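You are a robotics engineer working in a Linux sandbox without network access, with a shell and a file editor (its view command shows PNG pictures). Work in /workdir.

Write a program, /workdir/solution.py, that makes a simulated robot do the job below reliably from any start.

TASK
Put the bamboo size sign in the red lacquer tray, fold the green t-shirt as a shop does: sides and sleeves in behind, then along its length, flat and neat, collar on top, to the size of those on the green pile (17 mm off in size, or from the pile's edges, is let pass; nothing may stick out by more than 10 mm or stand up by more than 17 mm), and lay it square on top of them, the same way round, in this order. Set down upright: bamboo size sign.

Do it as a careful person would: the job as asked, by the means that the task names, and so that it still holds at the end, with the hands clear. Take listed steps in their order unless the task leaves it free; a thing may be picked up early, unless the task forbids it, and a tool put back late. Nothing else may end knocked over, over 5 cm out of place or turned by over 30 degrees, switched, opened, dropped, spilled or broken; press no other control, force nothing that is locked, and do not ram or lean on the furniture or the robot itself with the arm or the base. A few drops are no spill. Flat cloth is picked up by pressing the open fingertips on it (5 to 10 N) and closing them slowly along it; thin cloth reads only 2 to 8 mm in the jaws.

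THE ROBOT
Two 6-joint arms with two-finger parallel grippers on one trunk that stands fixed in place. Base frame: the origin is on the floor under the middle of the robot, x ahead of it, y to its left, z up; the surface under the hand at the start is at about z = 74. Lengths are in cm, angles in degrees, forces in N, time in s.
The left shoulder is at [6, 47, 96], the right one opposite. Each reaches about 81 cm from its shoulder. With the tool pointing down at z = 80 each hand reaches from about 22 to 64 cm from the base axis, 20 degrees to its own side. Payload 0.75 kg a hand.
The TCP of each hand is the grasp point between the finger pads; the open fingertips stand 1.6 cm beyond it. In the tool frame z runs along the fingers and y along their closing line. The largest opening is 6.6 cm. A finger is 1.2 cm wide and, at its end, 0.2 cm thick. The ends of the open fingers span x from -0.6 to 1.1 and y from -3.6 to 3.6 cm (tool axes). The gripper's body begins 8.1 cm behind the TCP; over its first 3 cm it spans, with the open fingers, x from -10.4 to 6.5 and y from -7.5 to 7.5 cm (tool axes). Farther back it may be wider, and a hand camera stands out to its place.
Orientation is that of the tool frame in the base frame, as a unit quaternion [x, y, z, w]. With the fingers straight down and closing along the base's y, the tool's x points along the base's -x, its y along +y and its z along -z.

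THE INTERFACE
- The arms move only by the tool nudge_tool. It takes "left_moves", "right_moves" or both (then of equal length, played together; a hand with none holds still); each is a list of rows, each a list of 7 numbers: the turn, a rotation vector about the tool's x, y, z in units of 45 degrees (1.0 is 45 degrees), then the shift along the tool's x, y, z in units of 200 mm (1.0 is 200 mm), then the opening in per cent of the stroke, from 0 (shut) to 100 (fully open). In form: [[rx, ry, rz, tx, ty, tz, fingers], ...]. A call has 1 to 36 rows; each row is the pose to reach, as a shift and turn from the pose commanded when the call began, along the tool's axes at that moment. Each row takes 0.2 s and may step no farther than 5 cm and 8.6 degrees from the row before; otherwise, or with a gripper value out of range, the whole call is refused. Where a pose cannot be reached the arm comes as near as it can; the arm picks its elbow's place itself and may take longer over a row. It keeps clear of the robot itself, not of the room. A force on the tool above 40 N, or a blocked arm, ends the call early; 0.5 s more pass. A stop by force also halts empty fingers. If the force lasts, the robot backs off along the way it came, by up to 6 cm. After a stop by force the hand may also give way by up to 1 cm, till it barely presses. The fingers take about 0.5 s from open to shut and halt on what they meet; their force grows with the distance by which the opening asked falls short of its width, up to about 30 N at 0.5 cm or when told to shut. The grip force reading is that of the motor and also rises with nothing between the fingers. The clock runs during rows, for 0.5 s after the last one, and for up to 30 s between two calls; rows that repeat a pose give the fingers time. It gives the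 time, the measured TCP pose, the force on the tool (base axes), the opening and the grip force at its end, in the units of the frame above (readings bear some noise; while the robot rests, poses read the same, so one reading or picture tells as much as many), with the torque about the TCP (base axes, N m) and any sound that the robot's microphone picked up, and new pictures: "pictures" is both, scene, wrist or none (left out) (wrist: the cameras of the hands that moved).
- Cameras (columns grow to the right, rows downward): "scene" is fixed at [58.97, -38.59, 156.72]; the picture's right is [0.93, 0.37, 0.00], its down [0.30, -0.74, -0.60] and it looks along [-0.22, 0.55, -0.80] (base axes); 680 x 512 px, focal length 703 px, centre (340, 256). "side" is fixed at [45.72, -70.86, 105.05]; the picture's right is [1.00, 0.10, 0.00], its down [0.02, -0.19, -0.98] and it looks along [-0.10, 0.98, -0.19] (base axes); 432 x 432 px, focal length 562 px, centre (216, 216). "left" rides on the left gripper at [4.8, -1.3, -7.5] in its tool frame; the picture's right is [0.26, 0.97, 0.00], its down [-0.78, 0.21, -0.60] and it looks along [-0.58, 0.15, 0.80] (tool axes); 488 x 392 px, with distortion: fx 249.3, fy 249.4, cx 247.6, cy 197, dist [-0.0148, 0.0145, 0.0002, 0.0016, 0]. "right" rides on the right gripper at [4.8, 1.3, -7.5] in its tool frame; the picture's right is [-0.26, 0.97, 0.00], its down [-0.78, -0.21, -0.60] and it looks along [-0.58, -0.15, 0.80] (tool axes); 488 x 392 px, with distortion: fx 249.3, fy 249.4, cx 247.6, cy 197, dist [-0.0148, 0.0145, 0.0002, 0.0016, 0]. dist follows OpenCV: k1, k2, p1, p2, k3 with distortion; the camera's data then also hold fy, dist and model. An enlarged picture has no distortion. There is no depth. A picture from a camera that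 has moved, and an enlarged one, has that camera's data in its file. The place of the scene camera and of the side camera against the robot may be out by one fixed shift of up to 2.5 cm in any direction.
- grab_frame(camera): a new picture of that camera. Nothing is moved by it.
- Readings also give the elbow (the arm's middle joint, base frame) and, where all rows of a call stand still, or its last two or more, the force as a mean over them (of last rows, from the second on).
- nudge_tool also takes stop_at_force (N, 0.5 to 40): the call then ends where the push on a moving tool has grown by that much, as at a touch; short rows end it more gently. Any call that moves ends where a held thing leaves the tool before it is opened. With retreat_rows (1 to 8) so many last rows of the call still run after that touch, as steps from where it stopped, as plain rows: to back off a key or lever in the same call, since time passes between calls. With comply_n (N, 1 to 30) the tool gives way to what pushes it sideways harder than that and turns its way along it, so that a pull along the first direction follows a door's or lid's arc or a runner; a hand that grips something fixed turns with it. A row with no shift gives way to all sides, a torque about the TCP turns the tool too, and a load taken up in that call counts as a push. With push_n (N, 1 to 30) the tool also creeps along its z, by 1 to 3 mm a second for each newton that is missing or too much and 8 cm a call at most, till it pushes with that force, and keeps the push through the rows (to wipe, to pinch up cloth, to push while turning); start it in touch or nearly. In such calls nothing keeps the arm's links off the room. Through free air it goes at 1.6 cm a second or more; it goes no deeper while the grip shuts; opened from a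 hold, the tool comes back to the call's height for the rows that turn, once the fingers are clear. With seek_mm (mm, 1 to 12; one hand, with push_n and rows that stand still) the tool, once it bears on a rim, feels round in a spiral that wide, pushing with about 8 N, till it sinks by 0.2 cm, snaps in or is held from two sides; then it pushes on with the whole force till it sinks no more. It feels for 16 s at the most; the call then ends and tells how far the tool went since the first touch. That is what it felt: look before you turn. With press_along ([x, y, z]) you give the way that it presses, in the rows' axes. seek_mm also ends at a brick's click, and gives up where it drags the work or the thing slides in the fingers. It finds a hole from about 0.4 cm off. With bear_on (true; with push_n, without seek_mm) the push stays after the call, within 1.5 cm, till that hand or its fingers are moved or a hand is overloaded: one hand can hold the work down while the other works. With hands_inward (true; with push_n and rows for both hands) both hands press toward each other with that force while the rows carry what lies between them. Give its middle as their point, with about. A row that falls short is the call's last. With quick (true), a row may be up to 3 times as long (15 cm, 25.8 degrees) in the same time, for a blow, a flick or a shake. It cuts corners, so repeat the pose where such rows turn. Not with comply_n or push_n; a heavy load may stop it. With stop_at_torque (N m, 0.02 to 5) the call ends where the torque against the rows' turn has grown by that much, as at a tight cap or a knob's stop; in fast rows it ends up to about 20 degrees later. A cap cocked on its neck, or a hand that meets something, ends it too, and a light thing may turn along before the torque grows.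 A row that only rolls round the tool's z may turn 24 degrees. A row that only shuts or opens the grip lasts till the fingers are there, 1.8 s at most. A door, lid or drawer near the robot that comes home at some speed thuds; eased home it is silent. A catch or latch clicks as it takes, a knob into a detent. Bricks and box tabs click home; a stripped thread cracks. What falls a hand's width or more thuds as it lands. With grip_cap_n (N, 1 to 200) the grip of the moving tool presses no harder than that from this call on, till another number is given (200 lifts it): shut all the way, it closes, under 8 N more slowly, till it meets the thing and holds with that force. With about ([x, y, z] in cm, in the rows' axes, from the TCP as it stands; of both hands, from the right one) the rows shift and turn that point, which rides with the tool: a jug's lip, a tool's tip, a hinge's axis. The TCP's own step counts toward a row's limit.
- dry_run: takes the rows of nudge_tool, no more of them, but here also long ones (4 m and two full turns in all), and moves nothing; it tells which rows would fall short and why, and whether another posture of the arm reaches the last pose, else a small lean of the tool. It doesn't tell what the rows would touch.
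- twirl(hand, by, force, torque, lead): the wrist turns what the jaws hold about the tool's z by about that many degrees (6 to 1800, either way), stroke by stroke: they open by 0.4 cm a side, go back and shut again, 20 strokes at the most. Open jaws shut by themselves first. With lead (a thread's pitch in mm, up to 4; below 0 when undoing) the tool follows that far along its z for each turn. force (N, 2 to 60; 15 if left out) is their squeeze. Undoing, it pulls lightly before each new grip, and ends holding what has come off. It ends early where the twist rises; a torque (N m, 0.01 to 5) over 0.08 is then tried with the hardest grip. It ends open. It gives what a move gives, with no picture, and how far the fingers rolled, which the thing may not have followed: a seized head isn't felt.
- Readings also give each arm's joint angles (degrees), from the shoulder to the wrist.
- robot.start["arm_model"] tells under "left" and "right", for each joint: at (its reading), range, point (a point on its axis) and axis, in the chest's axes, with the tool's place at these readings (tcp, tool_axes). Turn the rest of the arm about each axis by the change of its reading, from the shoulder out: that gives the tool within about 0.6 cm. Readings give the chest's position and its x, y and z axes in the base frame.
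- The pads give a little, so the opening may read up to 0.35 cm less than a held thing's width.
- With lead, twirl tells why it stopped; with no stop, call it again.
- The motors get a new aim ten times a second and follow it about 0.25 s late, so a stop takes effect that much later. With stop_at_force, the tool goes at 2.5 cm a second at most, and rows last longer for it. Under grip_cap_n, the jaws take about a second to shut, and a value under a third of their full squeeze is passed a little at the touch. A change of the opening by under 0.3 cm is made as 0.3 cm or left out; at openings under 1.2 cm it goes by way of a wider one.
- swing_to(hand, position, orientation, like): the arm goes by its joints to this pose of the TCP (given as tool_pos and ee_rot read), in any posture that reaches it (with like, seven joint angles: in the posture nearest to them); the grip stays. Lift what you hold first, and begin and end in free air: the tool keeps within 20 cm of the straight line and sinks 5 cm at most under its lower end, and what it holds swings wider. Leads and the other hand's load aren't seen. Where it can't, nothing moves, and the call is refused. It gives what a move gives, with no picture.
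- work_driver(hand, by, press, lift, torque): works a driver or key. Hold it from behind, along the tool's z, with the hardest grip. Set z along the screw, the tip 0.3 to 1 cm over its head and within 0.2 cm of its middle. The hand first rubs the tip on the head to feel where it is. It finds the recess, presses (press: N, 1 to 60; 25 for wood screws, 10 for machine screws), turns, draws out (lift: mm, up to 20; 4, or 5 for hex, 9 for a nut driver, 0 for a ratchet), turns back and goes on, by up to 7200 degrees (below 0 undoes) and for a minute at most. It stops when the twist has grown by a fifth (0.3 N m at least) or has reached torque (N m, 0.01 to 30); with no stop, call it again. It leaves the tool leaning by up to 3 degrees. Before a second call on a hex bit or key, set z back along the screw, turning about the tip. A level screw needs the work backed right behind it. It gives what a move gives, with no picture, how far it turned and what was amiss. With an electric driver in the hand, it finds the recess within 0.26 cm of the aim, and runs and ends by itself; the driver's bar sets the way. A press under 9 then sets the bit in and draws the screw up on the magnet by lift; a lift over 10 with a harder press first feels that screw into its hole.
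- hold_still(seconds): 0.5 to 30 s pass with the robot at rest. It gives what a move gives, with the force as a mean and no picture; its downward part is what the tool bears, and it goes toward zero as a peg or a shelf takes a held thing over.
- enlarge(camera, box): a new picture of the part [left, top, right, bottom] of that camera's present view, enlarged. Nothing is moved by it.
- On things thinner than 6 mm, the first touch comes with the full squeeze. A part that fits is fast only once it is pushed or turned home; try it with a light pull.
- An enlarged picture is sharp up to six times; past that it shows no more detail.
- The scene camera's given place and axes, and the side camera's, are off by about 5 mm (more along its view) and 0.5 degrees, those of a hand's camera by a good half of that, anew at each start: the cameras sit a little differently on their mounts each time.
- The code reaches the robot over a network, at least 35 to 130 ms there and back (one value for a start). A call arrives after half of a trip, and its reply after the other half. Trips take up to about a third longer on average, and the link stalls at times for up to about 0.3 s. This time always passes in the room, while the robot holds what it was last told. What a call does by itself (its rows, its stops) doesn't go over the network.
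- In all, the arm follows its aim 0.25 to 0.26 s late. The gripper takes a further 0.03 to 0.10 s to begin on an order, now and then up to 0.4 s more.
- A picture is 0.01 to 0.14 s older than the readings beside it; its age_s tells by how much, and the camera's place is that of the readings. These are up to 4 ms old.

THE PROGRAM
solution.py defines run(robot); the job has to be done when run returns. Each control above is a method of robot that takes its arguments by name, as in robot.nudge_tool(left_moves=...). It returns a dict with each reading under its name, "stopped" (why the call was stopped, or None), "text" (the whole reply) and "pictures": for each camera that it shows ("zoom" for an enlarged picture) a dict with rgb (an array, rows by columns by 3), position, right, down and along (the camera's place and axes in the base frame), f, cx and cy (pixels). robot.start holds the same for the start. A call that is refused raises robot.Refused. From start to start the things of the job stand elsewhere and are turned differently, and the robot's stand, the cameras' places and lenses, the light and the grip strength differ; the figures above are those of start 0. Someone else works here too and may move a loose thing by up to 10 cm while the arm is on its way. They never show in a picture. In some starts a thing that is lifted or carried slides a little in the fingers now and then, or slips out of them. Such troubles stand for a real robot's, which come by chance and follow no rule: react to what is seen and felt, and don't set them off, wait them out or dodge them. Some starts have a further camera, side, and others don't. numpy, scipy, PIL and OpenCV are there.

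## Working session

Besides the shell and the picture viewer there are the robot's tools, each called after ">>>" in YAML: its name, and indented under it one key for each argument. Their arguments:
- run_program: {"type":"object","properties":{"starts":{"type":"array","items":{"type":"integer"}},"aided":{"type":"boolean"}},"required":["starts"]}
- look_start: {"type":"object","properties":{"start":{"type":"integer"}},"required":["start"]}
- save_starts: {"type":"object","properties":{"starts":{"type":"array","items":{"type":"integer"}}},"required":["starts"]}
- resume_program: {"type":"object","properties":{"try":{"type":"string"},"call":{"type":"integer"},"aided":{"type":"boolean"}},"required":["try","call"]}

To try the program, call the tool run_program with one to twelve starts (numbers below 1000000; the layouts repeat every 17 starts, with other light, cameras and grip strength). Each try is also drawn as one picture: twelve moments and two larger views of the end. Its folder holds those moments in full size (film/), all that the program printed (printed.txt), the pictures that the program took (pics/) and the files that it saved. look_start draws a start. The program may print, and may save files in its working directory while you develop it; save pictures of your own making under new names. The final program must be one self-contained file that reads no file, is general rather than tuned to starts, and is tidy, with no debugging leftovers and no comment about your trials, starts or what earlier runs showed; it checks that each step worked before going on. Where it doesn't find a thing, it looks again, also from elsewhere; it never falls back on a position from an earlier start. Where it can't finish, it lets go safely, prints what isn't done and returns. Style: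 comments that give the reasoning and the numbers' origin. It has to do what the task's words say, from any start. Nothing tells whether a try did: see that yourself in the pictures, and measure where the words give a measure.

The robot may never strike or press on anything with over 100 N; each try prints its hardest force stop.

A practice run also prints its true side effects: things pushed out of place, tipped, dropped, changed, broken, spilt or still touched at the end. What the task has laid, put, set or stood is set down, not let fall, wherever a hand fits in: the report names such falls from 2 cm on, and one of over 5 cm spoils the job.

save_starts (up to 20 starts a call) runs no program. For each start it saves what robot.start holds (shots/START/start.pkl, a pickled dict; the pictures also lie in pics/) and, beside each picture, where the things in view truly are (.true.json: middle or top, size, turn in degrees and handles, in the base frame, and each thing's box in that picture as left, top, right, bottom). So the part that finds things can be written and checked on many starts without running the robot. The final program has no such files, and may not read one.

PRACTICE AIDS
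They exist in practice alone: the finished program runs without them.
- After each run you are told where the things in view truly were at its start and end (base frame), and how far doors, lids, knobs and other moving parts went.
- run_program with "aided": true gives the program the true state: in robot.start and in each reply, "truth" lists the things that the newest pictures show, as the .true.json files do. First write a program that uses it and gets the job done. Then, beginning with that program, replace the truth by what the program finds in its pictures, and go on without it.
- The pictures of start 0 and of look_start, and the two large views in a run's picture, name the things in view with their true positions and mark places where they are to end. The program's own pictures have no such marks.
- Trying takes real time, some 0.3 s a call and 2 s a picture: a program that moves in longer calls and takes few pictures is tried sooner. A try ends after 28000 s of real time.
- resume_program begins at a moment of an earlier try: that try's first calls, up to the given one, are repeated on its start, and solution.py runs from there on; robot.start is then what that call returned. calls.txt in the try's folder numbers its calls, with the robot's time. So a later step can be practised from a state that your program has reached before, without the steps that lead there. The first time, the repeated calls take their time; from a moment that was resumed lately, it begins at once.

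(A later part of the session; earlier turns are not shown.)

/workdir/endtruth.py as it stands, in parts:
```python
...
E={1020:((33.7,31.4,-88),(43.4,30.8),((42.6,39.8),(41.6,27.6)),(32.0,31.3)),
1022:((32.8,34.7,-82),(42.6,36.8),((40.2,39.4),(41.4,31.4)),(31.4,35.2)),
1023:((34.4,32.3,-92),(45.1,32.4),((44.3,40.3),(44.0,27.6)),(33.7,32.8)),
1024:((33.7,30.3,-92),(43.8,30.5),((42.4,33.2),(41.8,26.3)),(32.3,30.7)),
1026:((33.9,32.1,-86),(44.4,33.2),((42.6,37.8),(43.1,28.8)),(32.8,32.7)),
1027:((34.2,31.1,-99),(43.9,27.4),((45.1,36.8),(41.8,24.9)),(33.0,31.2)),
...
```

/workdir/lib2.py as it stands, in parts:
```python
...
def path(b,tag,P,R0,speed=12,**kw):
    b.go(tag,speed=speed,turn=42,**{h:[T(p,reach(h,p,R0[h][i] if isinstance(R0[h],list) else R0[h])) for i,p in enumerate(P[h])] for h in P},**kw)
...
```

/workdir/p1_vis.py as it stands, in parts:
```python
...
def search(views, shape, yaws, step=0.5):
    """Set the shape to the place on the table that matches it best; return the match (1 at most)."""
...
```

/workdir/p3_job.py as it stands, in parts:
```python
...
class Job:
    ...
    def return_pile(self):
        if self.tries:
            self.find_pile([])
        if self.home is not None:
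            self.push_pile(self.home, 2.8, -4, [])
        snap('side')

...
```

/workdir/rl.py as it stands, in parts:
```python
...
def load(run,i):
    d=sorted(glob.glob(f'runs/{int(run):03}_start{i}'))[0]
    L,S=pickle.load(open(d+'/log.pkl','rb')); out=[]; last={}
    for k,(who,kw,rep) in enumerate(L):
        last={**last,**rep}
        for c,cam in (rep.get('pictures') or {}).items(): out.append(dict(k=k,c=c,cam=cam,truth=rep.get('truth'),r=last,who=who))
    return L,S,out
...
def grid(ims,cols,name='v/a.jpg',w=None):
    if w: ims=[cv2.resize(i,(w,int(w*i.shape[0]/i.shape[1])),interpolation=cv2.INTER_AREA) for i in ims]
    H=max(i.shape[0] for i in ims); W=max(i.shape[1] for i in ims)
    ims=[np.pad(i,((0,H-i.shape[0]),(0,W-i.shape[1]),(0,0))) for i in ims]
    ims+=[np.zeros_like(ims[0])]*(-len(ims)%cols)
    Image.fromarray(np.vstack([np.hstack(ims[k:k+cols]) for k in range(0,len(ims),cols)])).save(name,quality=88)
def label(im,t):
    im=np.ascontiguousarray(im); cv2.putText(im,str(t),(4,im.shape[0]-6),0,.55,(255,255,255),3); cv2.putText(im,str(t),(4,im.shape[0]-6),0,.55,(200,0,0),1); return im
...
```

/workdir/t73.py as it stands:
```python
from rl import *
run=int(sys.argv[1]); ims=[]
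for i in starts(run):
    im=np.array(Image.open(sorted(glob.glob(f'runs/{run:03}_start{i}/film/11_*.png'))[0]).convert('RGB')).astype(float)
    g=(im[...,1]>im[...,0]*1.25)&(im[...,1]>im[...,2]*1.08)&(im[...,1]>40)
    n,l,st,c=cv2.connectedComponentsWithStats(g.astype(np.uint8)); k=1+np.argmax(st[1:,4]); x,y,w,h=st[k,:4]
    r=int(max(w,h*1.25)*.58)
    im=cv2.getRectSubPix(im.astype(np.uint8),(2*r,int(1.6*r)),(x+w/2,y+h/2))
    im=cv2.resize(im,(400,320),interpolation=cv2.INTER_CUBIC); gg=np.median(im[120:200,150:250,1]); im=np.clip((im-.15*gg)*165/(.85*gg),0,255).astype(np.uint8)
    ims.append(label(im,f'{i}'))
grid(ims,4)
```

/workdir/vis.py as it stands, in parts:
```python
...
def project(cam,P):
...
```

>>> run_program:
  starts: [1328,1329,1331,1334,1336,1340,1342,1428,1432,1434,1441,1443]

```text
start 1328: the program ran to its end; ended at 208 s after 153 calls; force stops 0; side effects: ts pile was pushed out of place; picture: runs/032_start1328/film.png
truly, at the start (base frame, cm): bamboo size sign middle [33.1, 32.9, 80.9], turned -81.0 degrees; red lacquer tray top [63.3, 33.7, 74.5], turned -67.0 degrees; green t-shirt middle [47.5, -6.2, 74.2], its own corners (two of the hem, then the upper outer ends) [[24.6, 10.7, 74.2], [24.2, -22.6, 74.2], [58.7, -31.6, 74.3], [59.2, 18.9, 74.2]], the middle of its top edge [67.8, -6.5, 74.2], 100% lying open; folded green t-shirt middle [33.4, 33.3, 77.1], turned -85.0 degrees; folded green t-shirt middle [34.8, 32.9, 75.0], turned -87.0 degrees; lacquer tray middle [63.3, 33.7, 74.6], turned -67.0 degrees; tea towel middle [37.4, 58.1, 75.4], its own corners [[40.0, 56.5, 74.1], [45.5, 52.7, 74.1], [32.6, 50.9, 74.1], [26.9, 67.8, 74.7]], 37% lying open
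truly, at the end (base frame, cm): bamboo size sign middle [63.9, 33.6, 77.2], turned -65.0 degrees; red lacquer tray top [63.3, 33.7, 74.5], turned -67.0 degrees; green t-shirt middle [30.6, 31.7, 79.3], its own corners (two of the hem, then the upper outer ends) [[39.3, 38.7, 78.6], [40.4, 28.8, 78.9], [31.1, 38.3, 79.3], [38.7, 28.7, 79.6]], the middle of its top edge [42.4, 32.3, 78.3], 28% lying open; folded green t-shirt middle [31.4, 32.0, 77.1], turned -83.0 degrees; folded green t-shirt middle [34.0, 26.6, 75.0], turned -86.0 degrees

start 1329: the program ran to its end; ended at 184 s after 143 calls; force stops 0; side effects: none; picture: runs/032_start1329/film.png
truly, at the start (base frame, cm): bamboo size sign middle [33.2, 32.7, 80.9], turned -82.0 degrees; red lacquer tray top [57.6, 32.3, 74.5], turned -81.0 degrees; green t-shirt middle [47.0, -6.0, 74.2], its own corners (two of the hem, then the upper outer ends) [[25.9, 13.2, 74.2], [22.1, -19.9, 74.2], [55.6, -32.3, 74.3], [61.2, 17.8, 74.3]], the middle of its top edge [67.2, -8.2, 74.2], 100% lying open; folded green t-shirt middle [33.5, 33.0, 77.1], turned -86.0 degrees; folded green t-shirt middle [34.8, 32.5, 75.0], turned -89.0 degrees; lacquer tray middle [57.6, 32.3, 74.6], turned -81.0 degrees; tea towel middle [37.4, 58.1, 75.4], its own corners [[40.0, 56.5, 74.1], [45.5, 52.7, 74.1], [32.6, 50.9, 74.1], [26.9, 67.8, 74.7]], 37% lying open
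truly, at the end (base frame, cm): bamboo size sign middle [57.4, 32.8, 77.2], turned -86.0 degrees; red lacquer tray top [57.6, 32.3, 74.5], turned -81.0 degrees; green t-shirt middle [32.9, 32.8, 79.3], its own corners (two of the hem, then the upper outer ends) [[43.1, 35.4, 78.8], [43.3, 29.3, 79.0], [35.7, 38.2, 79.1], [37.0, 27.0, 79.9]], the middle of its top edge [44.0, 32.6, 78.8], 26% lying open; folded green t-shirt middle [34.5, 32.6, 77.1], turned -92.0 degrees; folded green t-shirt middle [35.7, 32.3, 75.0], turned -93.0 degrees

start 1331: the program ran to its end; ended at 204 s after 143 calls; force stops 0; side effects: none; picture: runs/032_start1331/film.png
truly, at the start (base frame, cm): bamboo size sign middle [32.7, 32.5, 80.9], turned -82.0 degrees; red lacquer tray top [59.1, 37.2, 74.5], turned -91.0 degrees; green t-shirt middle [48.6, -7.7, 74.2], its own corners (two of the hem, then the upper outer ends) [[27.1, 11.1, 74.2], [24.0, -22.1, 74.2], [57.7, -33.8, 74.3], [62.4, 16.4, 74.3]], the middle of its top edge [68.8, -9.5, 74.2], 100% lying open; folded green t-shirt middle [33.0, 32.9, 77.1], turned -86.0 degrees; folded green t-shirt middle [34.4, 32.4, 75.0], turned -88.0 degrees; lacquer tray middle [59.1, 37.2, 74.6], turned -91.0 degrees; tea towel middle [37.4, 58.1, 75.4], its own corners [[40.0, 56.5, 74.1], [45.5, 52.7, 74.1], [32.6, 50.9, 74.1], [26.9, 67.8, 74.7]], 37% lying open
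truly, at the end (base frame, cm): bamboo size sign middle [59.6, 36.9, 77.2], turned -92.0 degrees; red lacquer tray top [59.1, 37.2, 74.5], turned -91.0 degrees; green t-shirt middle [31.3, 32.9, 79.5], its own corners (two of the hem, then the upper outer ends) [[41.9, 35.1, 78.4], [39.9, 30.3, 79.1], [34.0, 38.3, 79.1], [36.9, 27.7, 80.5]], the middle of its top edge [42.4, 33.8, 78.4], 26% lying open; folded green t-shirt middle [33.6, 32.4, 77.1], turned -88.0 degrees; folded green t-shirt middle [35.2, 32.8, 75.0], turned -88.0 degrees

start 1334: the program ran to its end; ended at 209 s after 164 calls; force stops 0; side effects: none; picture: runs/032_start1334/film.png
truly, at the start (base frame, cm): bamboo size sign middle [28.7, 32.2, 80.9], turned -86.0 degrees; red lacquer tray top [55.6, 29.4, 74.5], turned -85.0 degrees; green t-shirt middle [41.5, -6.7, 74.2], its own corners (two of the hem, then the upper outer ends) [[18.7, 10.4, 74.2], [18.0, -22.9, 74.2], [52.5, -32.2, 74.3], [53.5, 18.3, 74.3]], the middle of its top edge [61.8, -7.1, 74.2], 100% lying open; folded green t-shirt middle [29.1, 32.6, 77.1], turned -90.0 degrees; folded green t-shirt middle [30.1, 31.7, 75.0], turned -92.0 degrees; lacquer tray middle [55.6, 29.4, 74.6], turned -85.0 degrees; tea towel middle [32.4, 58.1, 75.4], its own corners [[35.0, 56.5, 74.1], [40.5, 52.7, 74.1], [27.6, 50.9, 74.1], [21.9, 67.8, 74.7]], 37% lying open
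truly, at the end (base frame, cm): bamboo size sign middle [56.3, 29.4, 77.2], turned -82.0 degrees; red lacquer tray top [55.6, 29.4, 74.5], turned -85.0 degrees; green t-shirt middle [29.2, 32.3, 79.5], its own corners (two of the hem, then the upper outer ends) [[37.2, 36.2, 78.5], [38.0, 26.3, 78.6], [32.4, 38.4, 79.1], [35.8, 26.7, 79.8]], the middle of its top edge [41.2, 32.5, 78.3], 28% lying open; folded green t-shirt middle [30.1, 32.5, 77.1], turned -89.0 degrees; folded green t-shirt middle [31.4, 32.7, 75.0], turned -89.0 degrees
Trying again: the pile hasn't slid far enough.

start 1336: the program ran to its end; ended at 197 s after 154 calls; force stops 0; side effects: none; picture: runs/032_start1336/film.png
truly, at the start (base frame, cm): bamboo size sign middle [37.9, 29.6, 80.9], turned -79.0 degrees; red lacquer tray top [62.3, 30.3, 74.5], turned -81.0 degrees; green t-shirt middle [51.0, -12.2, 74.2], its own corners (two of the hem, then the upper outer ends) [[30.7, 7.8, 74.2], [25.6, -25.1, 74.2], [58.4, -38.8, 74.2], [66.2, 11.0, 74.3]], the middle of its top edge [71.1, -15.3, 74.2], 100% lying open; folded green t-shirt middle [38.1, 29.9, 77.1], turned -83.0 degrees; folded green t-shirt middle [39.5, 29.7, 75.0], turned -86.0 degrees; tea towel middle [42.4, 53.1, 75.4], its own corners [[45.0, 51.5, 74.1], [50.5, 47.7, 74.1], [37.6, 45.9, 74.1], [31.9, 62.8, 74.7]], 37% lying open; lacquer tray middle [62.3, 30.3, 74.6], turned -81.0 degrees
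truly, at the end (base frame, cm): bamboo size sign middle [62.5, 30.3, 77.2], turned -83.0 degrees; red lacquer tray top [62.3, 30.3, 74.5], turned -81.0 degrees; green t-shirt middle [35.1, 28.8, 79.4], its own corners (two of the hem, then the upper outer ends) [[45.4, 31.9, 78.6], [44.6, 26.5, 78.8], [36.6, 35.2, 79.2], [41.9, 24.4, 80.2]], the middle of its top edge [46.3, 28.6, 78.3], 26% lying open; folded green t-shirt middle [36.9, 29.2, 77.1], turned -84.0 degrees; folded green t-shirt middle [38.6, 29.8, 75.0], turned -84.0 degrees

start 1340: the program ran to its end; ended at 205 s after 154 calls; force stops 0; side effects: none; picture: runs/032_start1340/film.png
truly, at the start (base frame, cm): bamboo size sign middle [32.4, 29.8, 80.9], turned -86.0 degrees; red lacquer tray top [60.6, 32.0, 74.5], turned -56.0 degrees; green t-shirt middle [45.6, -6.8, 74.2], its own corners (two of the hem, then the upper outer ends) [[25.0, 12.9, 74.2], [20.4, -20.0, 74.2], [53.5, -33.4, 74.3], [60.5, 16.6, 74.3]], the middle of its top edge [65.7, -9.6, 74.2], 100% lying open; folded green t-shirt middle [32.7, 30.1, 77.1], turned -89.0 degrees; folded green t-shirt middle [33.8, 29.3, 75.0], turned -92.0 degrees; lacquer tray middle [60.6, 32.0, 74.6], turned -56.0 degrees; tea towel middle [37.4, 58.1, 75.4], its own corners [[40.0, 56.5, 74.1], [45.5, 52.7, 74.1], [32.6, 50.9, 74.1], [26.9, 67.8, 74.7]], 37% lying open
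truly, at the end (base frame, cm): bamboo size sign middle [60.9, 32.0, 77.2], turned -56.0 degrees; red lacquer tray top [60.6, 32.0, 74.5], turned -56.0 degrees; green t-shirt middle [31.4, 30.0, 79.3], its own corners (two of the hem, then the upper outer ends) [[41.9, 30.8, 78.7], [41.4, 25.4, 78.9], [33.6, 36.2, 79.2], [35.8, 23.3, 79.8]], the middle of its top edge [42.7, 30.2, 78.7], 26% lying open; folded green t-shirt middle [33.1, 29.4, 77.1], turned -91.0 degrees; folded green t-shirt middle [34.4, 29.3, 75.0], turned -92.0 degrees

start 1342: the program ran to its end; ended at 190 s after 144 calls; force stops 0; side effects: none; picture: runs/032_start1342/film.png
truly, at the start (base frame, cm): bamboo size sign middle [38.4, 31.2, 80.9], turned -90.0 degrees; red lacquer tray top [65.3, 29.7, 74.5], turned -93.0 degrees; green t-shirt middle [50.4, -12.1, 74.2], its own corners (two of the hem, then the upper outer ends) [[29.4, 7.2, 74.2], [25.5, -25.9, 74.2], [58.8, -38.5, 74.3], [64.7, 11.6, 74.3]], the middle of its top edge [70.6, -14.4, 74.2], 100% lying open; folded green t-shirt middle [38.7, 31.5, 77.1], turned -94.0 degrees; folded green t-shirt middle [39.7, 30.2, 75.0], turned -96.0 degrees
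truly, at the end (base frame, cm): bamboo size sign middle [65.4, 29.1, 77.2], turned -76.0 degrees; red lacquer tray top [65.3, 29.7, 74.5], turned -93.0 degrees; green t-shirt middle [37.3, 31.4, 79.4], its own corners (two of the hem, then the upper outer ends) [[48.5, 32.2, 78.5], [46.1, 27.6, 79.2], [40.0, 36.6, 79.2], [41.8, 24.9, 79.6]], the middle of its top edge [48.5, 30.8, 78.6], 26% lying open; folded green t-shirt middle [38.7, 31.4, 77.1], turned -95.0 degrees; folded green t-shirt middle [40.0, 30.6, 75.0], turned -97.0 degrees

start 1428: the program ran to its end; ended at 188 s after 145 calls; force stops 0; side effects: none; picture: runs/032_start1428/film.png
truly, at the start (base frame, cm): bamboo size sign middle [33.2, 31.3, 80.9], turned -83.0 degrees; red lacquer tray top [64.4, 30.9, 74.5], turned -81.0 degrees; green t-shirt middle [44.7, -6.5, 74.2], its own corners (two of the hem, then the upper outer ends) [[21.9, 10.6, 74.2], [21.2, -22.7, 74.2], [55.7, -32.0, 74.3], [56.7, 18.5, 74.3]], the middle of its top edge [65.0, -6.9, 74.2], 100% lying open; folded green t-shirt middle [33.5, 31.7, 77.1], turned -87.0 degrees; folded green t-shirt middle [34.7, 31.1, 75.0], turned -90.0 degrees; tea towel middle [37.4, 58.1, 75.4], its own corners [[40.0, 56.5, 74.1], [45.5, 52.7, 74.1], [32.6, 50.9, 74.1], [26.9, 67.8, 74.7]], 37% lying open; lacquer tray middle [64.4, 30.9, 74.6], turned -81.0 degrees
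truly, at the end (base frame, cm): bamboo size sign middle [64.6, 31.2, 77.2], turned -70.0 degrees; red lacquer tray top [64.4, 30.9, 74.5], turned -81.0 degrees; green t-shirt middle [31.7, 31.8, 79.5], its own corners (two of the hem, then the upper outer ends) [[42.2, 33.5, 78.9], [41.9, 28.5, 78.6], [33.1, 38.0, 79.3], [37.6, 26.1, 80.5]], the middle of its top edge [42.9, 32.9, 78.8], 25% lying open; folded green t-shirt middle [34.1, 31.5, 77.1], turned -88.0 degrees; folded green t-shirt middle [35.4, 31.8, 75.0], turned -89.0 degrees

start 1432: the program ran to its end; ended at 201 s after 144 calls; force stops 0; side effects: none; picture: runs/032_start1432/film.png
truly, at the start (base frame, cm): bamboo size sign middle [33.1, 30.3, 80.9], turned -85.0 degrees; red lacquer tray top [62.0, 31.5, 74.5], turned -59.0 degrees; green t-shirt middle [47.4, -6.9, 74.2], its own corners (two of the hem, then the upper outer ends) [[26.2, 12.2, 74.2], [22.6, -20.9, 74.2], [56.1, -33.2, 74.3], [61.3, 16.9, 74.2]], the middle of its top edge [67.6, -9.1, 74.2], 100% lying open; folded green t-shirt middle [33.4, 30.6, 77.1], turned -89.0 degrees; folded green t-shirt middle [34.5, 29.9, 75.0], turned -91.0 degrees; tea towel middle [37.4, 58.1, 75.4], its own corners [[40.0, 56.5, 74.1], [45.5, 52.7, 74.1], [32.6, 50.9, 74.1], [26.9, 67.8, 74.7]], 37% lying open; lacquer tray middle [62.0, 31.5, 74.6], turned -59.0 degrees
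truly, at the end (base frame, cm): bamboo size sign middle [62.1, 31.2, 77.2], turned -58.0 degrees; red lacquer tray top [62.0, 31.5, 74.5], turned -59.0 degrees; green t-shirt middle [32.8, 30.9, 79.3], its own corners (two of the hem, then the upper outer ends) [[41.9, 33.6, 79.3], [41.7, 24.6, 78.6], [37.4, 35.0, 79.2], [38.6, 26.1, 79.5]], the middle of its top edge [44.8, 30.4, 78.3], 29% lying open; folded green t-shirt middle [33.9, 30.9, 77.1], turned -92.0 degrees; folded green t-shirt middle [35.2, 30.9, 75.0], turned -92.0 degrees

start 1434: the program ran to its end; ended at 184 s after 143 calls; force stops 0; side effects: none; picture: runs/032_start1434/film.png
truly, at the start (base frame, cm): bamboo size sign middle [33.4, 32.3, 80.9], turned -81.0 degrees; red lacquer tray top [58.5, 34.1, 74.5], turned -100.0 degrees; green t-shirt middle [47.4, -5.6, 74.2], its own corners (two of the hem, then the upper outer ends) [[25.5, 12.8, 74.2], [23.1, -20.4, 74.2], [57.0, -31.5, 74.3], [60.5, 18.7, 74.3]], the middle of its top edge [67.6, -7.0, 74.2], 100% lying open; folded green t-shirt middle [33.7, 32.6, 77.1], turned -85.0 degrees; folded green t-shirt middle [35.0, 32.2, 75.0], turned -87.0 degrees; tea towel middle [37.4, 58.1, 75.4], its own corners [[40.0, 56.5, 74.1], [45.5, 52.7, 74.1], [32.6, 50.9, 74.1], [26.9, 67.8, 74.7]], 37% lying open; lacquer tray middle [58.5, 34.1, 74.6], turned -100.0 degrees
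truly, at the end (base frame, cm): bamboo size sign middle [58.9, 34.0, 77.2], turned -99.0 degrees; red lacquer tray top [58.5, 34.1, 74.5], turned -100.0 degrees; green t-shirt middle [32.0, 32.4, 79.5], its own corners (two of the hem, then the upper outer ends) [[40.7, 34.9, 79.2], [40.4, 29.0, 79.2], [34.8, 38.0, 79.4], [38.6, 28.3, 80.0]], the middle of its top edge [44.1, 33.4, 78.3], 29% lying open; folded green t-shirt middle [34.0, 32.0, 77.1], turned -86.0 degrees; folded green t-shirt middle [35.5, 32.5, 75.0], turned -86.0 degrees

start 1441: the program ran to its end; ended at 199 s after 144 calls; force stops 0; side effects: none; picture: runs/032_start1441/film.png
truly, at the start (base frame, cm): bamboo size sign middle [32.9, 30.7, 80.9], turned -86.0 degrees; red lacquer tray top [61.2, 27.8, 74.5], turned -90.0 degrees; green t-shirt middle [49.2, -12.3, 74.2], its own corners (two of the hem, then the upper outer ends) [[27.4, 6.1, 74.2], [24.9, -27.1, 74.2], [58.7, -38.3, 74.3], [62.5, 12.0, 74.2]], the middle of its top edge [69.4, -13.8, 74.2], 100% lying open; folded green t-shirt middle [33.2, 31.0, 77.1], turned -90.0 degrees; folded green t-shirt middle [34.3, 30.2, 75.0], turned -93.0 degrees; lacquer tray middle [61.2, 27.8, 74.6], turned -90.0 degrees; tea towel middle [37.4, 53.1, 75.4], its own corners [[40.0, 51.5, 74.1], [45.5, 47.7, 74.1], [32.6, 45.9, 74.1], [26.9, 62.8, 74.7]], 37% lying open
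truly, at the end (base frame, cm): bamboo size sign middle [61.4, 27.6, 77.2], turned -88.0 degrees; red lacquer tray top [61.2, 27.8, 74.5], turned -90.0 degrees; green t-shirt middle [31.1, 30.3, 79.5], its own corners (two of the hem, then the upper outer ends) [[41.8, 30.7, 78.5], [38.9, 25.8, 78.6], [34.7, 37.2, 79.2], [35.3, 25.7, 80.1]], the middle of its top edge [42.8, 29.3, 78.3], 26% lying open; folded green t-shirt middle [33.5, 30.6, 77.1], turned -91.0 degrees; folded green t-shirt middle [34.5, 30.5, 75.0], turned -91.0 degrees

start 1443: the program ran to its end; ended at 208 s after 145 calls; force stops 0; side effects: none; picture: runs/032_start1443/film.png
truly, at the start (base frame, cm): bamboo size sign middle [33.1, 30.0, 80.9], turned -81.0 degrees; red lacquer tray top [54.7, 31.5, 74.5], turned -90.0 degrees; green t-shirt middle [47.1, -12.0, 74.2], its own corners (two of the hem, then the upper outer ends) [[24.9, 5.9, 74.2], [23.1, -27.4, 74.2], [57.2, -37.9, 74.3], [60.0, 12.5, 74.3]], the middle of its top edge [67.4, -13.2, 74.2], 100% lying open; folded green t-shirt middle [33.4, 30.4, 77.1], turned -85.0 degrees; folded green t-shirt middle [34.8, 30.0, 75.0], turned -87.0 degrees; lacquer tray middle [54.7, 31.5, 74.6], turned -90.0 degrees; tea towel middle [37.4, 53.1, 75.4], its own corners [[40.0, 51.5, 74.1], [45.5, 47.7, 74.1], [32.6, 45.9, 74.1], [26.9, 62.8, 74.7]], 37% lying open
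truly, at the end (base frame, cm): bamboo size sign middle [55.1, 31.6, 77.2], turned -89.0 degrees; red lacquer tray top [54.7, 31.5, 74.5], turned -90.0 degrees; green t-shirt middle [32.5, 30.4, 79.4], its own corners (two of the hem, then the upper outer ends) [[42.8, 32.6, 79.1], [42.0, 28.4, 79.3], [33.4, 36.7, 79.2], [37.6, 24.0, 80.7]], the middle of its top edge [44.0, 31.2, 78.5], 26% lying open; folded green t-shirt middle [33.9, 30.4, 77.1], turned -87.0 degrees; folded green t-shirt middle [35.4, 30.4, 75.0], turned -89.0 degrees; tea towel middle [37.4, 53.1, 75.4], its own corners [[40.0, 51.5, 74.1], [45.5, 47.7, 74.1], [32.6, 45.9, 74.1], [26.9, 62.8, 74.7]], 37% lying open
```

```bash
cd /workdir; cat >> endtruth.py <<'EOF'
E.update({
1328:((31.4,32.0,-83),(42.4,32.3),((39.3,38.7),(40.4,28.8)),(30.6,31.7)),
1329:((34.5,32.6,-92),(44.0,32.6),((43.1,35.4),(43.3,29.3)),(32.9,32.8)),
1331:((33.6,32.4,-88),(42.4,33.8),((41.9,35.1),(39.9,30.3)),(31.3,32.9)),
1334:((30.1,32.5,-89),(41.2,32.5),((37.2,36.2),(38.0,26.3)),(29.2,32.3)),
1336:((36.9,29.2,-84),(46.3,28.6),((45.4,31.9),(44.6,26.5)),(35.1,28.8)),
1340:((33.1,29.4,-91),(42.7,30.2),((41.9,30.8),(41.4,25.4)),(31.4,30.0)),
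1342:((38.7,31.4,-95),(48.5,30.8),((48.5,32.2),(46.1,27.6)),(37.3,31.4)),
1428:((34.1,31.5,-88),(42.9,32.9),((42.2,33.5),(41.9,28.5)),(31.7,31.8)),
1432:((33.9,30.9,-92),(44.8,30.4),((41.9,33.6),(41.7,24.6)),(32.8,30.9)),
1434:((34.0,32.0,-86),(44.1,33.4),((40.7,34.9),(40.4,29.0)),(32.0,32.4)),
1441:((33.5,30.6,-91),(42.8,29.3),((41.8,30.7),(38.9,25.8)),(31.1,30.3)),
1443:((33.9,30.4,-87),(44.0,31.2),((42.8,32.6),(42.0,28.4)),(32.5,30.4)),
})
EOF
S=14 python3 endf.py 32 4 left; cp v/a.jpg v/e32.jpg; python3 t73.py 32; cp v/a.jpg v/o32.jpg; tail -42 runs/032_start1328/calls.txt | awk '{printf "%s:%s:%s  ", $1,$2,substr($4,1,1)}'; ls runs/032_start1328/pics | grep png | tail -22 | tr '\n' ' '; ls runs/032_start1328/film; ls runs/032_start1334/pics | grep png | tail -25 | tr '\n' ' '
```

```text
1328 neck [11. -1.] hem [8.7 5.7] [ 8.5 -4.3] mid [-0.8 -0.2] outline along [-11.   12.1] across [-12.9   9.8]
1329 neck [9.5 0.3] hem [8.5 3.1] [ 8.9 -3. ] mid [-1.6  0.1] outline along [-12.1  10.1] across [-8.9 10.2]
1331 neck [8.8 1.1] hem [8.4 2.4] [ 6.2 -2.3] mid [-2.3  0.6] outline along [-12.5  10.1] across [-8.5 10.2]
1334 neck [11.1 -0.2] hem [7.2 3.6] [ 7.8 -6.3] mid [-0.9 -0.2] outline along [-9.3 11.8] across [-9.8  9.6]
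1336 neck [ 9.3 -1.6] hem [8.7 1.8] [ 7.4 -3.5] mid [-1.8 -0.2] outline along [-12.3  10.5] across [-9.6  9.7]
1340 neck [9.6 1. ] hem [8.8 1.6] [ 8.4 -3.9] mid [-1.7  0.6] outline along [-12.2  10.5] across [-8.9  9.8]
1342 neck [9.8 0.3] hem [9.7 1.7] [ 7.7 -3.1] mid [-1.4 -0.1] outline along [-11.6  10.8] across [-9.5  9.4]
1428 neck [8.8 1.1] hem [8.2 1.7] [ 7.7 -3.3] mid [-2.4  0.4] outline along [-12.5  10. ] across [-8.6 10.1]
1432 neck [10.9 -0.1] hem [7.9 3. ] [ 8. -6.] mid [-1.1 -0. ] outline along [-11.9  11.7] across [-10.2   9.9]
1434 neck [10.2  0.7] hem [6.9 2.4] [ 6.2 -3.4] mid [-2.   0.5] outline along [-12.7  11.3] across [-8.7 10.4]
1441 neck [ 9.3 -1.1] hem [8.3 0.2] [ 5.5 -4.7] mid [-2.4 -0.3] outline along [-12.8  10.8] across [-9.3  9.6]
1443 neck [10.1  0.3] hem [9.  1.7] [ 8.  -2.4] mid [-1.4  0.1] outline along [-11.8  11. ] across [-8.7  9.1]
112:149.9:g  113:150.0:g  114:152.0:n  115:153.3:n  116:153.4:g  117:153.5:g  118:156.1:n  119:158.3:n  120:159.1:n  121:166.4:n  122:167.4:n  123:170.8:n  124:171.9:n  125:173.7:n  126:174.7:n  127:175.6:n  128:176.8:n  129:178.1:n  130:180.2:n  131:181.8:n  132:182.9:n  133:185.5:n  134:185.5:g  135:185.6:g  136:185.7:g  137:187.0:n  138:188.2:n  139:190.3:n  140:192.3:n  141:193.9:n  142:195.6:n  143:195.7:g  144:195.7:g  145:195.8:g  146:198.4:n  147:199.7:n  148:203.9:n  149:205.3:n  150:208.2:n  151:208.3:g  152:208.3:g  153:208.4:g  105_left.png 106_right.png 107_scene.png 116_left.png 117_right.png 118_scene.png 125_left.png 126_right.png 127_scene.png 130_left.png 131_right.png 134_left.png 135_right.png 156_left.png 157_right.png 158_scene.png 166_left.png 167_right.png 168_scene.png 175_left.png 176_right.png 177_scene.png 00_0s.png
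01_13s.png
02_31s.png
03_50s.png
04_70s.png
05_88s.png
06_104s.png
07_120s.png
08_146s.png
09_176s.png
10_196s.png
11_208s.png
114_left.png 115_right.png 116_scene.png 123_left.png 124_right.png 125_scene.png 127_left.png 128_right.png 129_scene.png 136_left.png 137_right.png 138_scene.png 141_left.png 142_right.png 145_left.png 146_right.png 167_left.png 168_right.png 169_scene.png 177_left.png 178_right.png 179_scene.png 186_left.png 187_right.png 188_scene.png 
```

View /workdir/v/e32.jpg

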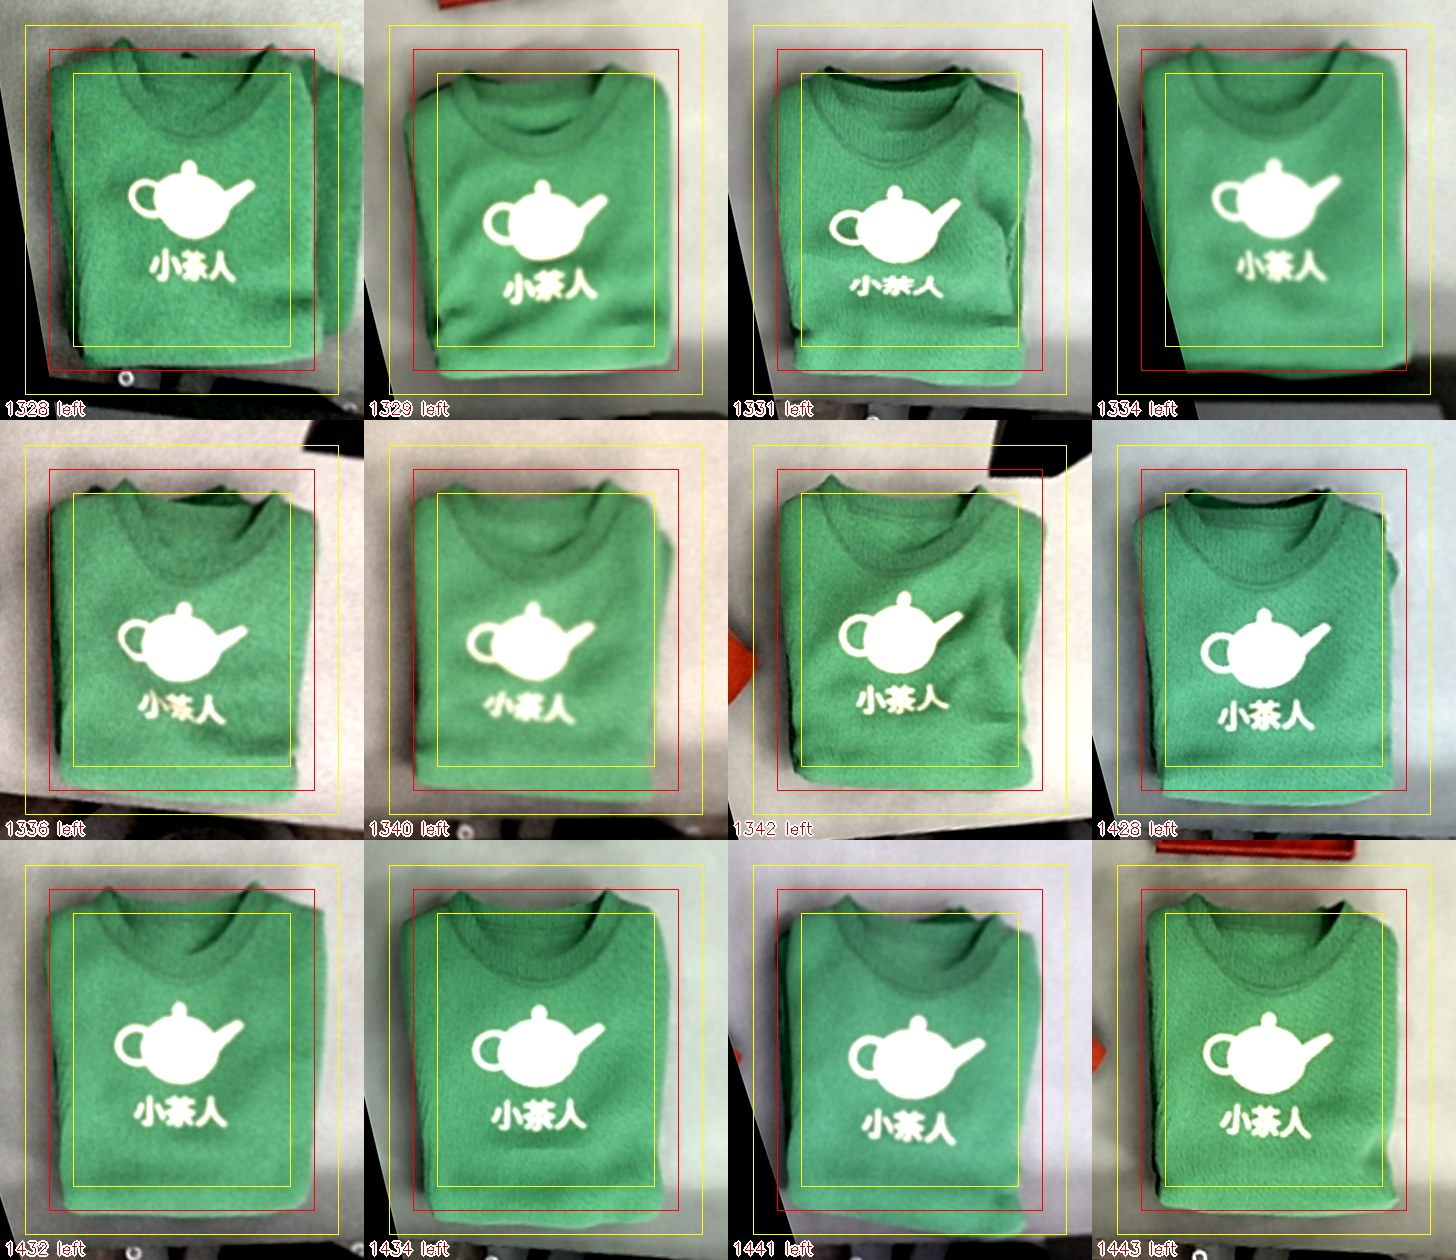

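View /workdir/v/o32.jpg

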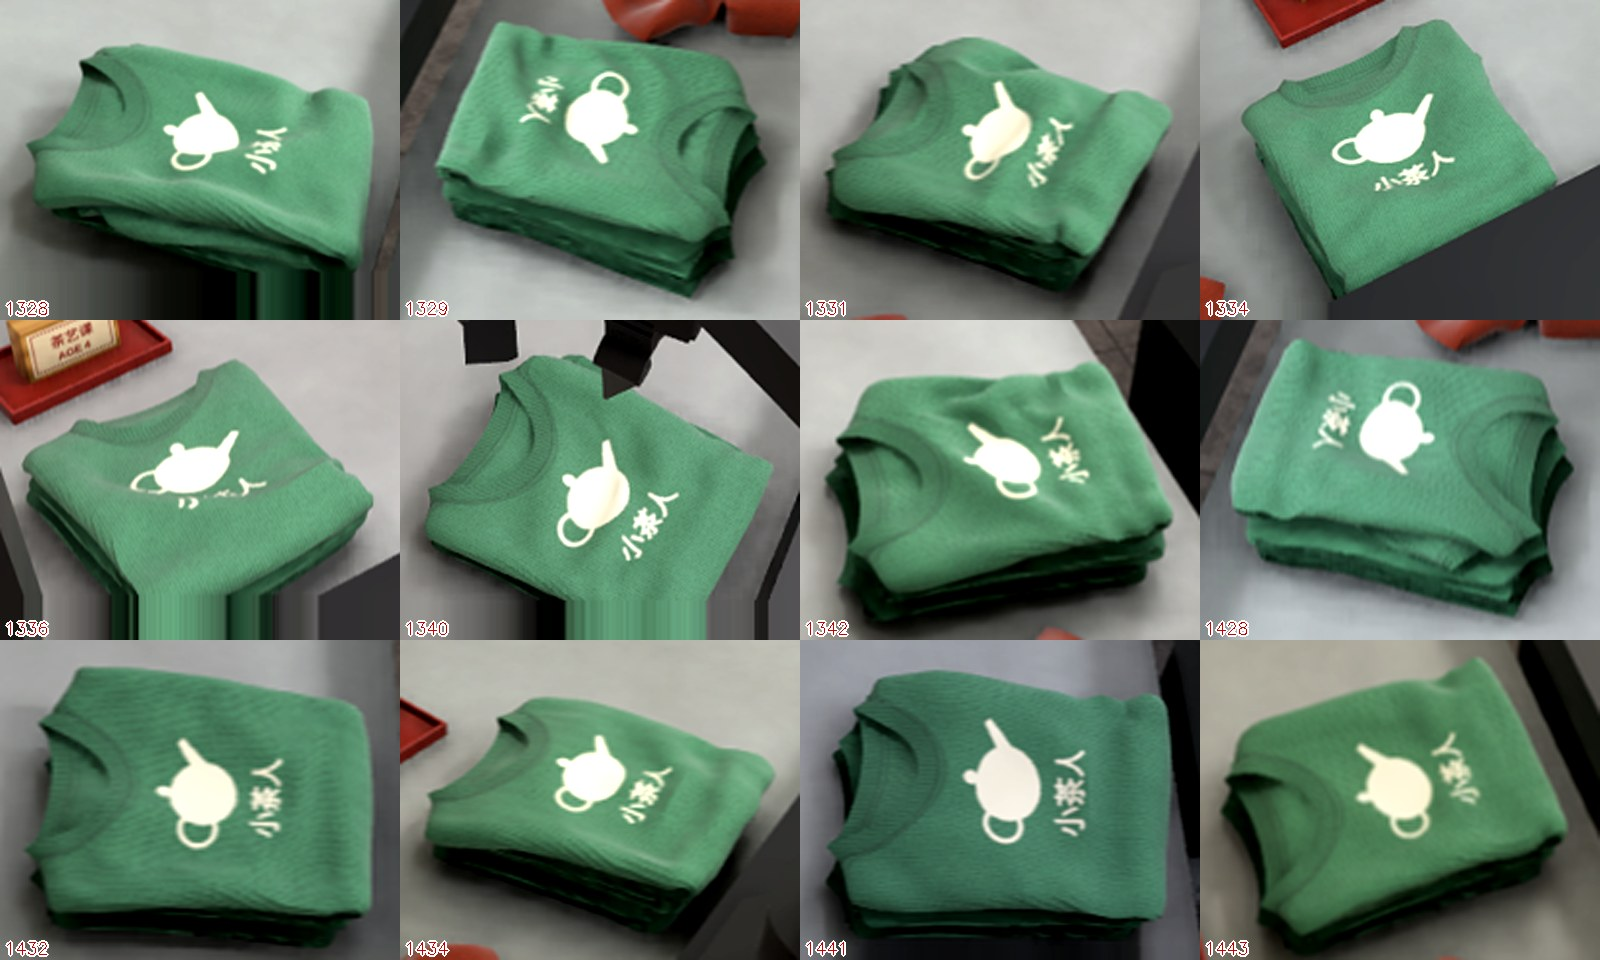

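```bash
cd /workdir; cat > t83.py <<'EOF'
from rl import *
import json
ims=[]
for spec in sys.argv[3:]:
    i,names=spec.split(':')
    for n in names.split(','):
        f=glob.glob(f'runs/{sys.argv[1]}_start{i}/pics/{int(n):03}_*.png')[0]
        c=json.load(open(f[:-3]+'json')); c={k:np.array(v) if isinstance(v,list) else v for k,v in c.items()}
        im=np.array(Image.open(f).convert('RGB')); P=np.array([33,26,77.]); uv=project(c,P); r=c['f']*22/np.linalg.norm(P-c['position'])
        im=cv2.resize(cv2.getRectSubPix(im,(int(2*r),int(1.7*r)),tuple(map(float,uv))),(400,340),interpolation=cv2.INTER_CUBIC); g=np.percentile(im[...,1],70); im=np.clip((im/g)**.7*180,0,255).astype(np.uint8)
        ims.append(label(im,f'{i} {os.path.basename(f)[:-4]}'))
grid(ims,int(sys.argv[2]))
EOF
python3 t83.py 032 4 1328:125,156,166,175,126,157,167,176,127,158,168,177 1334:123,124,136,137; cp v/a.jpg v/p1328.jpg; cat > t84.py <<'EOF'
import glob,re
for f in sorted(glob.glob('runs/02[2-6]_start*/log.txt')):
    t=open(f).read()
    m=re.search(r'== return_pile.*',t,re.S)
    if not m: continue
    L=[re.sub(r' w=.*','',l.split('| l ')[1]) for l in m.group(0).split('\n') if 'push_pile t=' in l]
    i=int(f.split('start')[1].split('/')[0])
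    e=re.search(r'# errors (\[.*?\])',t).group(1)
    if L: print(f[5:8],i%17,i,L[:2],e)
EOF
python3 t84.py | sort -k2n
```

```text
022 0 714 ['[34.4, 9.1, 77.8] F=[0, -1, 0]', '[34.7, 21.5, 74.6] F=[4, -7, -3]'] [0.12, 0.06, 0.59, -0.32, -0.02, 1.54]
023 0 816 ['[34.7, 8.1, 77.9] F=[0, 0, 2]', '[34.5, 21.7, 74.6] F=[5, -7, -4]'] [-0.1, 0.56, 0.62, -0.11, 0.09, 2.13]
024 0 918 ['[35.2, 8.7, 77.7] F=[0, -1, 2]', '[34.3, 21.7, 74.9] F=[4, -6, -5]'] [0.12, 0.11, 0.7, 0.19, -0.26, 2.2]
022 1 715 ['[33.3, 9.5, 77.5] F=[2, -2, 2]', '[32.6, 19.8, 74.7] F=[4, -7, -4]'] [0.06, -0.21, 0.53, -1.56, -0.22, 0.98]
023 2 818 ['[35.0, 9.5, 77.7] F=[1, -1, 2]', '[34.6, 24.0, 74.8] F=[4, -6, -4]'] [-0.18, -0.2, 0.05, -1.42, 3.21, 2.44]
024 2 920 ['[33.8, 10.7, 77.6] F=[1, -2, 2]', '[35.3, 24.1, 74.7] F=[4, -6, -4]'] [0.21, 0.05, 0.73, -1.31, 3.08, 2.34]
023 3 717 ['[34.2, 9.4, 78.3] F=[0, 0, 8]', '[34.2, 9.9, 78.5] F=[-4, 10, 3]'] [0.04, 0.17, 0.77, 2.7, -3.0, -2.6]
023 3 819 ['[32.3, 9.8, 77.6] F=[1, -2, 2]', '[34.3, 23.0, 74.7] F=[5, -7, -3]'] [-0.07, 0.04, 0.39, 2.77, -2.63, -3.09]
025 3 411 ['[33.4, 9.2, 77.5] F=[1, -1, 2]', '[34.8, 23.3, 74.7] F=[4, -7, -3]'] [0.2, 0.0, 0.35, 2.55, -2.79, -3.77]
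025 3 717 ['[33.8, 9.4, 77.9] F=[2, -2, 2]', '[34.9, 23.5, 74.7] F=[4, -6, -4]'] [0.05, 0.18, 0.74, 2.64, -2.95, -2.64]
025 3 819 ['[33.0, 8.4, 77.8] F=[0, 0, 2]', '[34.3, 23.0, 74.8] F=[4, -7, -4]'] [-0.07, 0.04, 0.39, 2.77, -2.63, -3.09]
022 4 718 ['[33.7, 7.7, 77.8] F=[0, -1, 2]', '[34.0, 20.3, 74.6] F=[3, -7, -3]'] [-0.17, 0.03, 0.45, 1.71, 1.0, 1.49]
024 4 922 ['[33.3, 9.6, 77.5] F=[1, 0, 2]', '[34.4, 21.0, 74.6] F=[3, -6, -4]'] [0.23, 0.08, 0.22, 2.06, 1.26, 1.21]
025 4 922 ['[33.3, 9.9, 77.4] F=[1, 0, 2]', '[34.1, 21.3, 74.8] F=[4, -6, -4]'] [0.22, 0.1, 0.21, 2.0, 1.25, 1.19]
023 5 821 ['[34.1, 10.2, 77.2] F=[1, -1, 2]', '[34.5, 23.2, 74.9] F=[4, -6, -4]'] [0.17, -0.13, -0.17, 0.32, 0.47, -0.25]
022 6 720 ['[35.2, 9.5, 77.6] F=[1, -2, 2]', '[35.5, 22.8, 74.9] F=[4, -6, -4]'] [0.27, -0.03, 0.21, 0.05, 0.69, 1.96]
023 6 720 ['[34.8, 9.3, 77.4] F=[0, 2, 2]', '[35.5, 22.8, 75.0] F=[3, -6, -4]'] [0.27, -0.04, 0.22, 0.05, 0.7, 1.95]
024 6 720 ['[34.9, 9.4, 77.7] F=[2, 0, 2]', '[35.3, 22.5, 74.9] F=[4, -7, -4]'] [0.27, -0.03, 0.21, 0.05, 0.69, 1.96]
023 7 823 ['[31.0, 7.7, 77.7] F=[1, -2, 3]', '[32.7, 21.8, 74.8] F=[4, -6, -4]'] [0.22, -0.12, -0.11, 3.93, -1.29, 0.14]
024 7 925 ['[32.3, 7.7, 77.6] F=[0, 0, 2]', '[33.0, 21.5, 74.9] F=[4, -7, -3]'] [-0.11, -0.36, 0.16, 4.21, -1.57, 0.56]
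025 7 211 ['[30.3, 8.9, 77.7] F=[1, -1, 2]', '[32.3, 21.7, 74.8] F=[3, -6, -4]'] [0.12, -0.32, -0.08, 3.99, -1.37, 0.58]
025 7 517 ['[31.1, 9.5, 77.7] F=[0, 0, 2]', '[32.8, 21.5, 74.6] F=[3, -6, -5]'] [0.2, -0.24, 0.21, 4.05, -1.9, 0.05]
025 7 619 ['[30.9, 8.9, 77.4] F=[1, -2, 2]', '[32.9, 21.5, 75.0] F=[4, -6, -4]'] [-0.02, 0.06, 0.34, 3.75, -1.86, 0.41]
025 7 823 ['[31.1, 11.2, 77.6] F=[1, -1, 2]', '[32.3, 21.9, 74.8] F=[3, -6, -4]'] [0.21, -0.11, -0.12, 3.92, -1.31, 0.12]
025 7 925 ['[31.9, 7.7, 77.8] F=[0, 1, 2]', '[33.2, 21.4, 74.8] F=[3, -8, -4]'] [-0.11, -0.36, 0.16, 4.21, -1.57, 0.56]
022 8 722 ['[31.1, 11.2, 77.7] F=[0, -1, 1]', '[30.9, 22.8, 74.8] F=[4, -6, -2]'] [0.07, -0.18, 0.8, -3.83, -0.89, -0.45]
023 8 722 ['[31.3, 10.7, 77.4] F=[0, -2, 2]', '[30.8, 23.1, 74.8] F=[3, -5, -4]'] [0.07, -0.18, 0.8, -3.83, -0.89, -0.45]
024 8 722 ['[30.7, 9.8, 77.7] F=[1, -2, 2]', '[30.8, 23.1, 75.0] F=[2, -6, -4]'] [0.07, -0.18, 0.8, -3.83, -0.89, -0.45]
024 8 926 ['[31.2, 10.2, 77.9] F=[1, -2, 2]', '[30.4, 23.0, 74.8] F=[2, -7, -4]'] [-0.31, -0.42, 0.75, -3.75, -0.96, 0.01]
025 8 722 ['[30.4, 11.3, 77.6] F=[-1, 2, 2]', '[30.1, 23.3, 74.9] F=[3, -7, -4]'] [0.06, -0.17, 0.81, -3.81, -0.91, -0.45]
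025 8 926 ['[31.5, 8.9, 77.8] F=[0, -1, 2]', '[30.5, 23.2, 74.9] F=[3, -7, -4]'] [-0.31, -0.41, 0.75, -3.75, -0.96, 0.01]
022 9 723 ['[34.0, 9.7, 77.8] F=[1, -2, 2]', '[32.5, 20.5, 74.7] F=[4, -8, -4]'] [0.29, 0.04, 0.27, -0.72, -0.07, 1.21]
023 10 724 ['[37.3, 11.0, 77.4] F=[0, -1, 1]', '[38.8, 20.0, 74.6] F=[6, -8, -3]'] [-0.13, 0.04, 0.56, -1.93, -0.02, -1.94]
024 10 928 ['[35.9, 8.7, 77.8] F=[1, -1, 2]', '[37.1, 20.3, 74.6] F=[5, -8, -4]'] [-0.29, 0.02, 0.17, -1.69, 0.47, -2.57]
025 10 724 ['[35.8, 9.4, 77.6] F=[2, -2, 3]', '[37.1, 20.4, 74.6] F=[6, -7, -5]'] [-0.13, 0.04, 0.56, -1.93, -0.02, -1.94]
023 11 827 ['[33.6, 9.2, 77.6] F=[0, 1, 1]', '[33.0, 21.0, 74.8] F=[3, -6, -4]'] [0.03, -0.55, 0.0, -0.65, -1.56, -0.34]
022 12 726 ['[37.4, 10.9, 77.5] F=[1, -1, 2]', '[37.0, 21.1, 74.6] F=[3, -6, -4]'] [0.09, 0.19, 0.39, -1.42, -0.58, 2.61]
024 12 930 ['[38.5, 9.7, 77.8] F=[-1, 1, 2]', '[38.2, 21.4, 74.6] F=[5, -7, -5]'] [0.01, 0.2, 0.45, -1.74, -0.39, 2.9]
022 13 727 ['[35.1, 8.7, 77.8] F=[0, -2, 2]', '[33.9, 21.2, 74.8] F=[4, -7, -3]'] [0.24, 0.07, 0.6, -2.36, -2.11, 1.32]
023 14 830 ['[34.4, 8.9, 77.8] F=[2, -1, 2]', '[33.1, 20.5, 74.6] F=[3, -7, -3]'] [-0.09, -0.19, 0.45, 0.31, 0.56, -1.84]
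024 14 932 ['[33.4, 10.8, 77.8] F=[0, -2, 2]', '[33.3, 20.8, 74.8] F=[4, -7, -4]'] [0.17, -0.18, 0.19, -0.88, 0.23, -2.01]
022 15 729 ['[33.4, 9.7, 77.5] F=[1, -2, 2]', '[34.9, 20.5, 74.7] F=[5, -7, -4]'] [0.03, 0.14, -0.07, 2.08, 0.34, 0.58]
022 16 730 ['[36.2, 7.8, 77.8] F=[2, 0, 2]', '[37.2, 21.3, 74.4] F=[4, -7, -4]'] [0.09, -0.18, 0.15, 1.33, 0.42, -4.12]
023 16 832 ['[35.7, 9.5, 77.6] F=[2, -1, 2]', '[37.5, 21.7, 74.7] F=[5, -6, -4]'] [-0.02, -0.03, 0.2, 1.43, 0.27, -4.01]
024 16 934 ['[34.7, 9.2, 77.5] F=[1, -1, 2]', '[36.8, 21.3, 74.6] F=[4, -7, -4]'] [0.12, 0.06, 0.38, 1.07, 0.01, -4.28]
```

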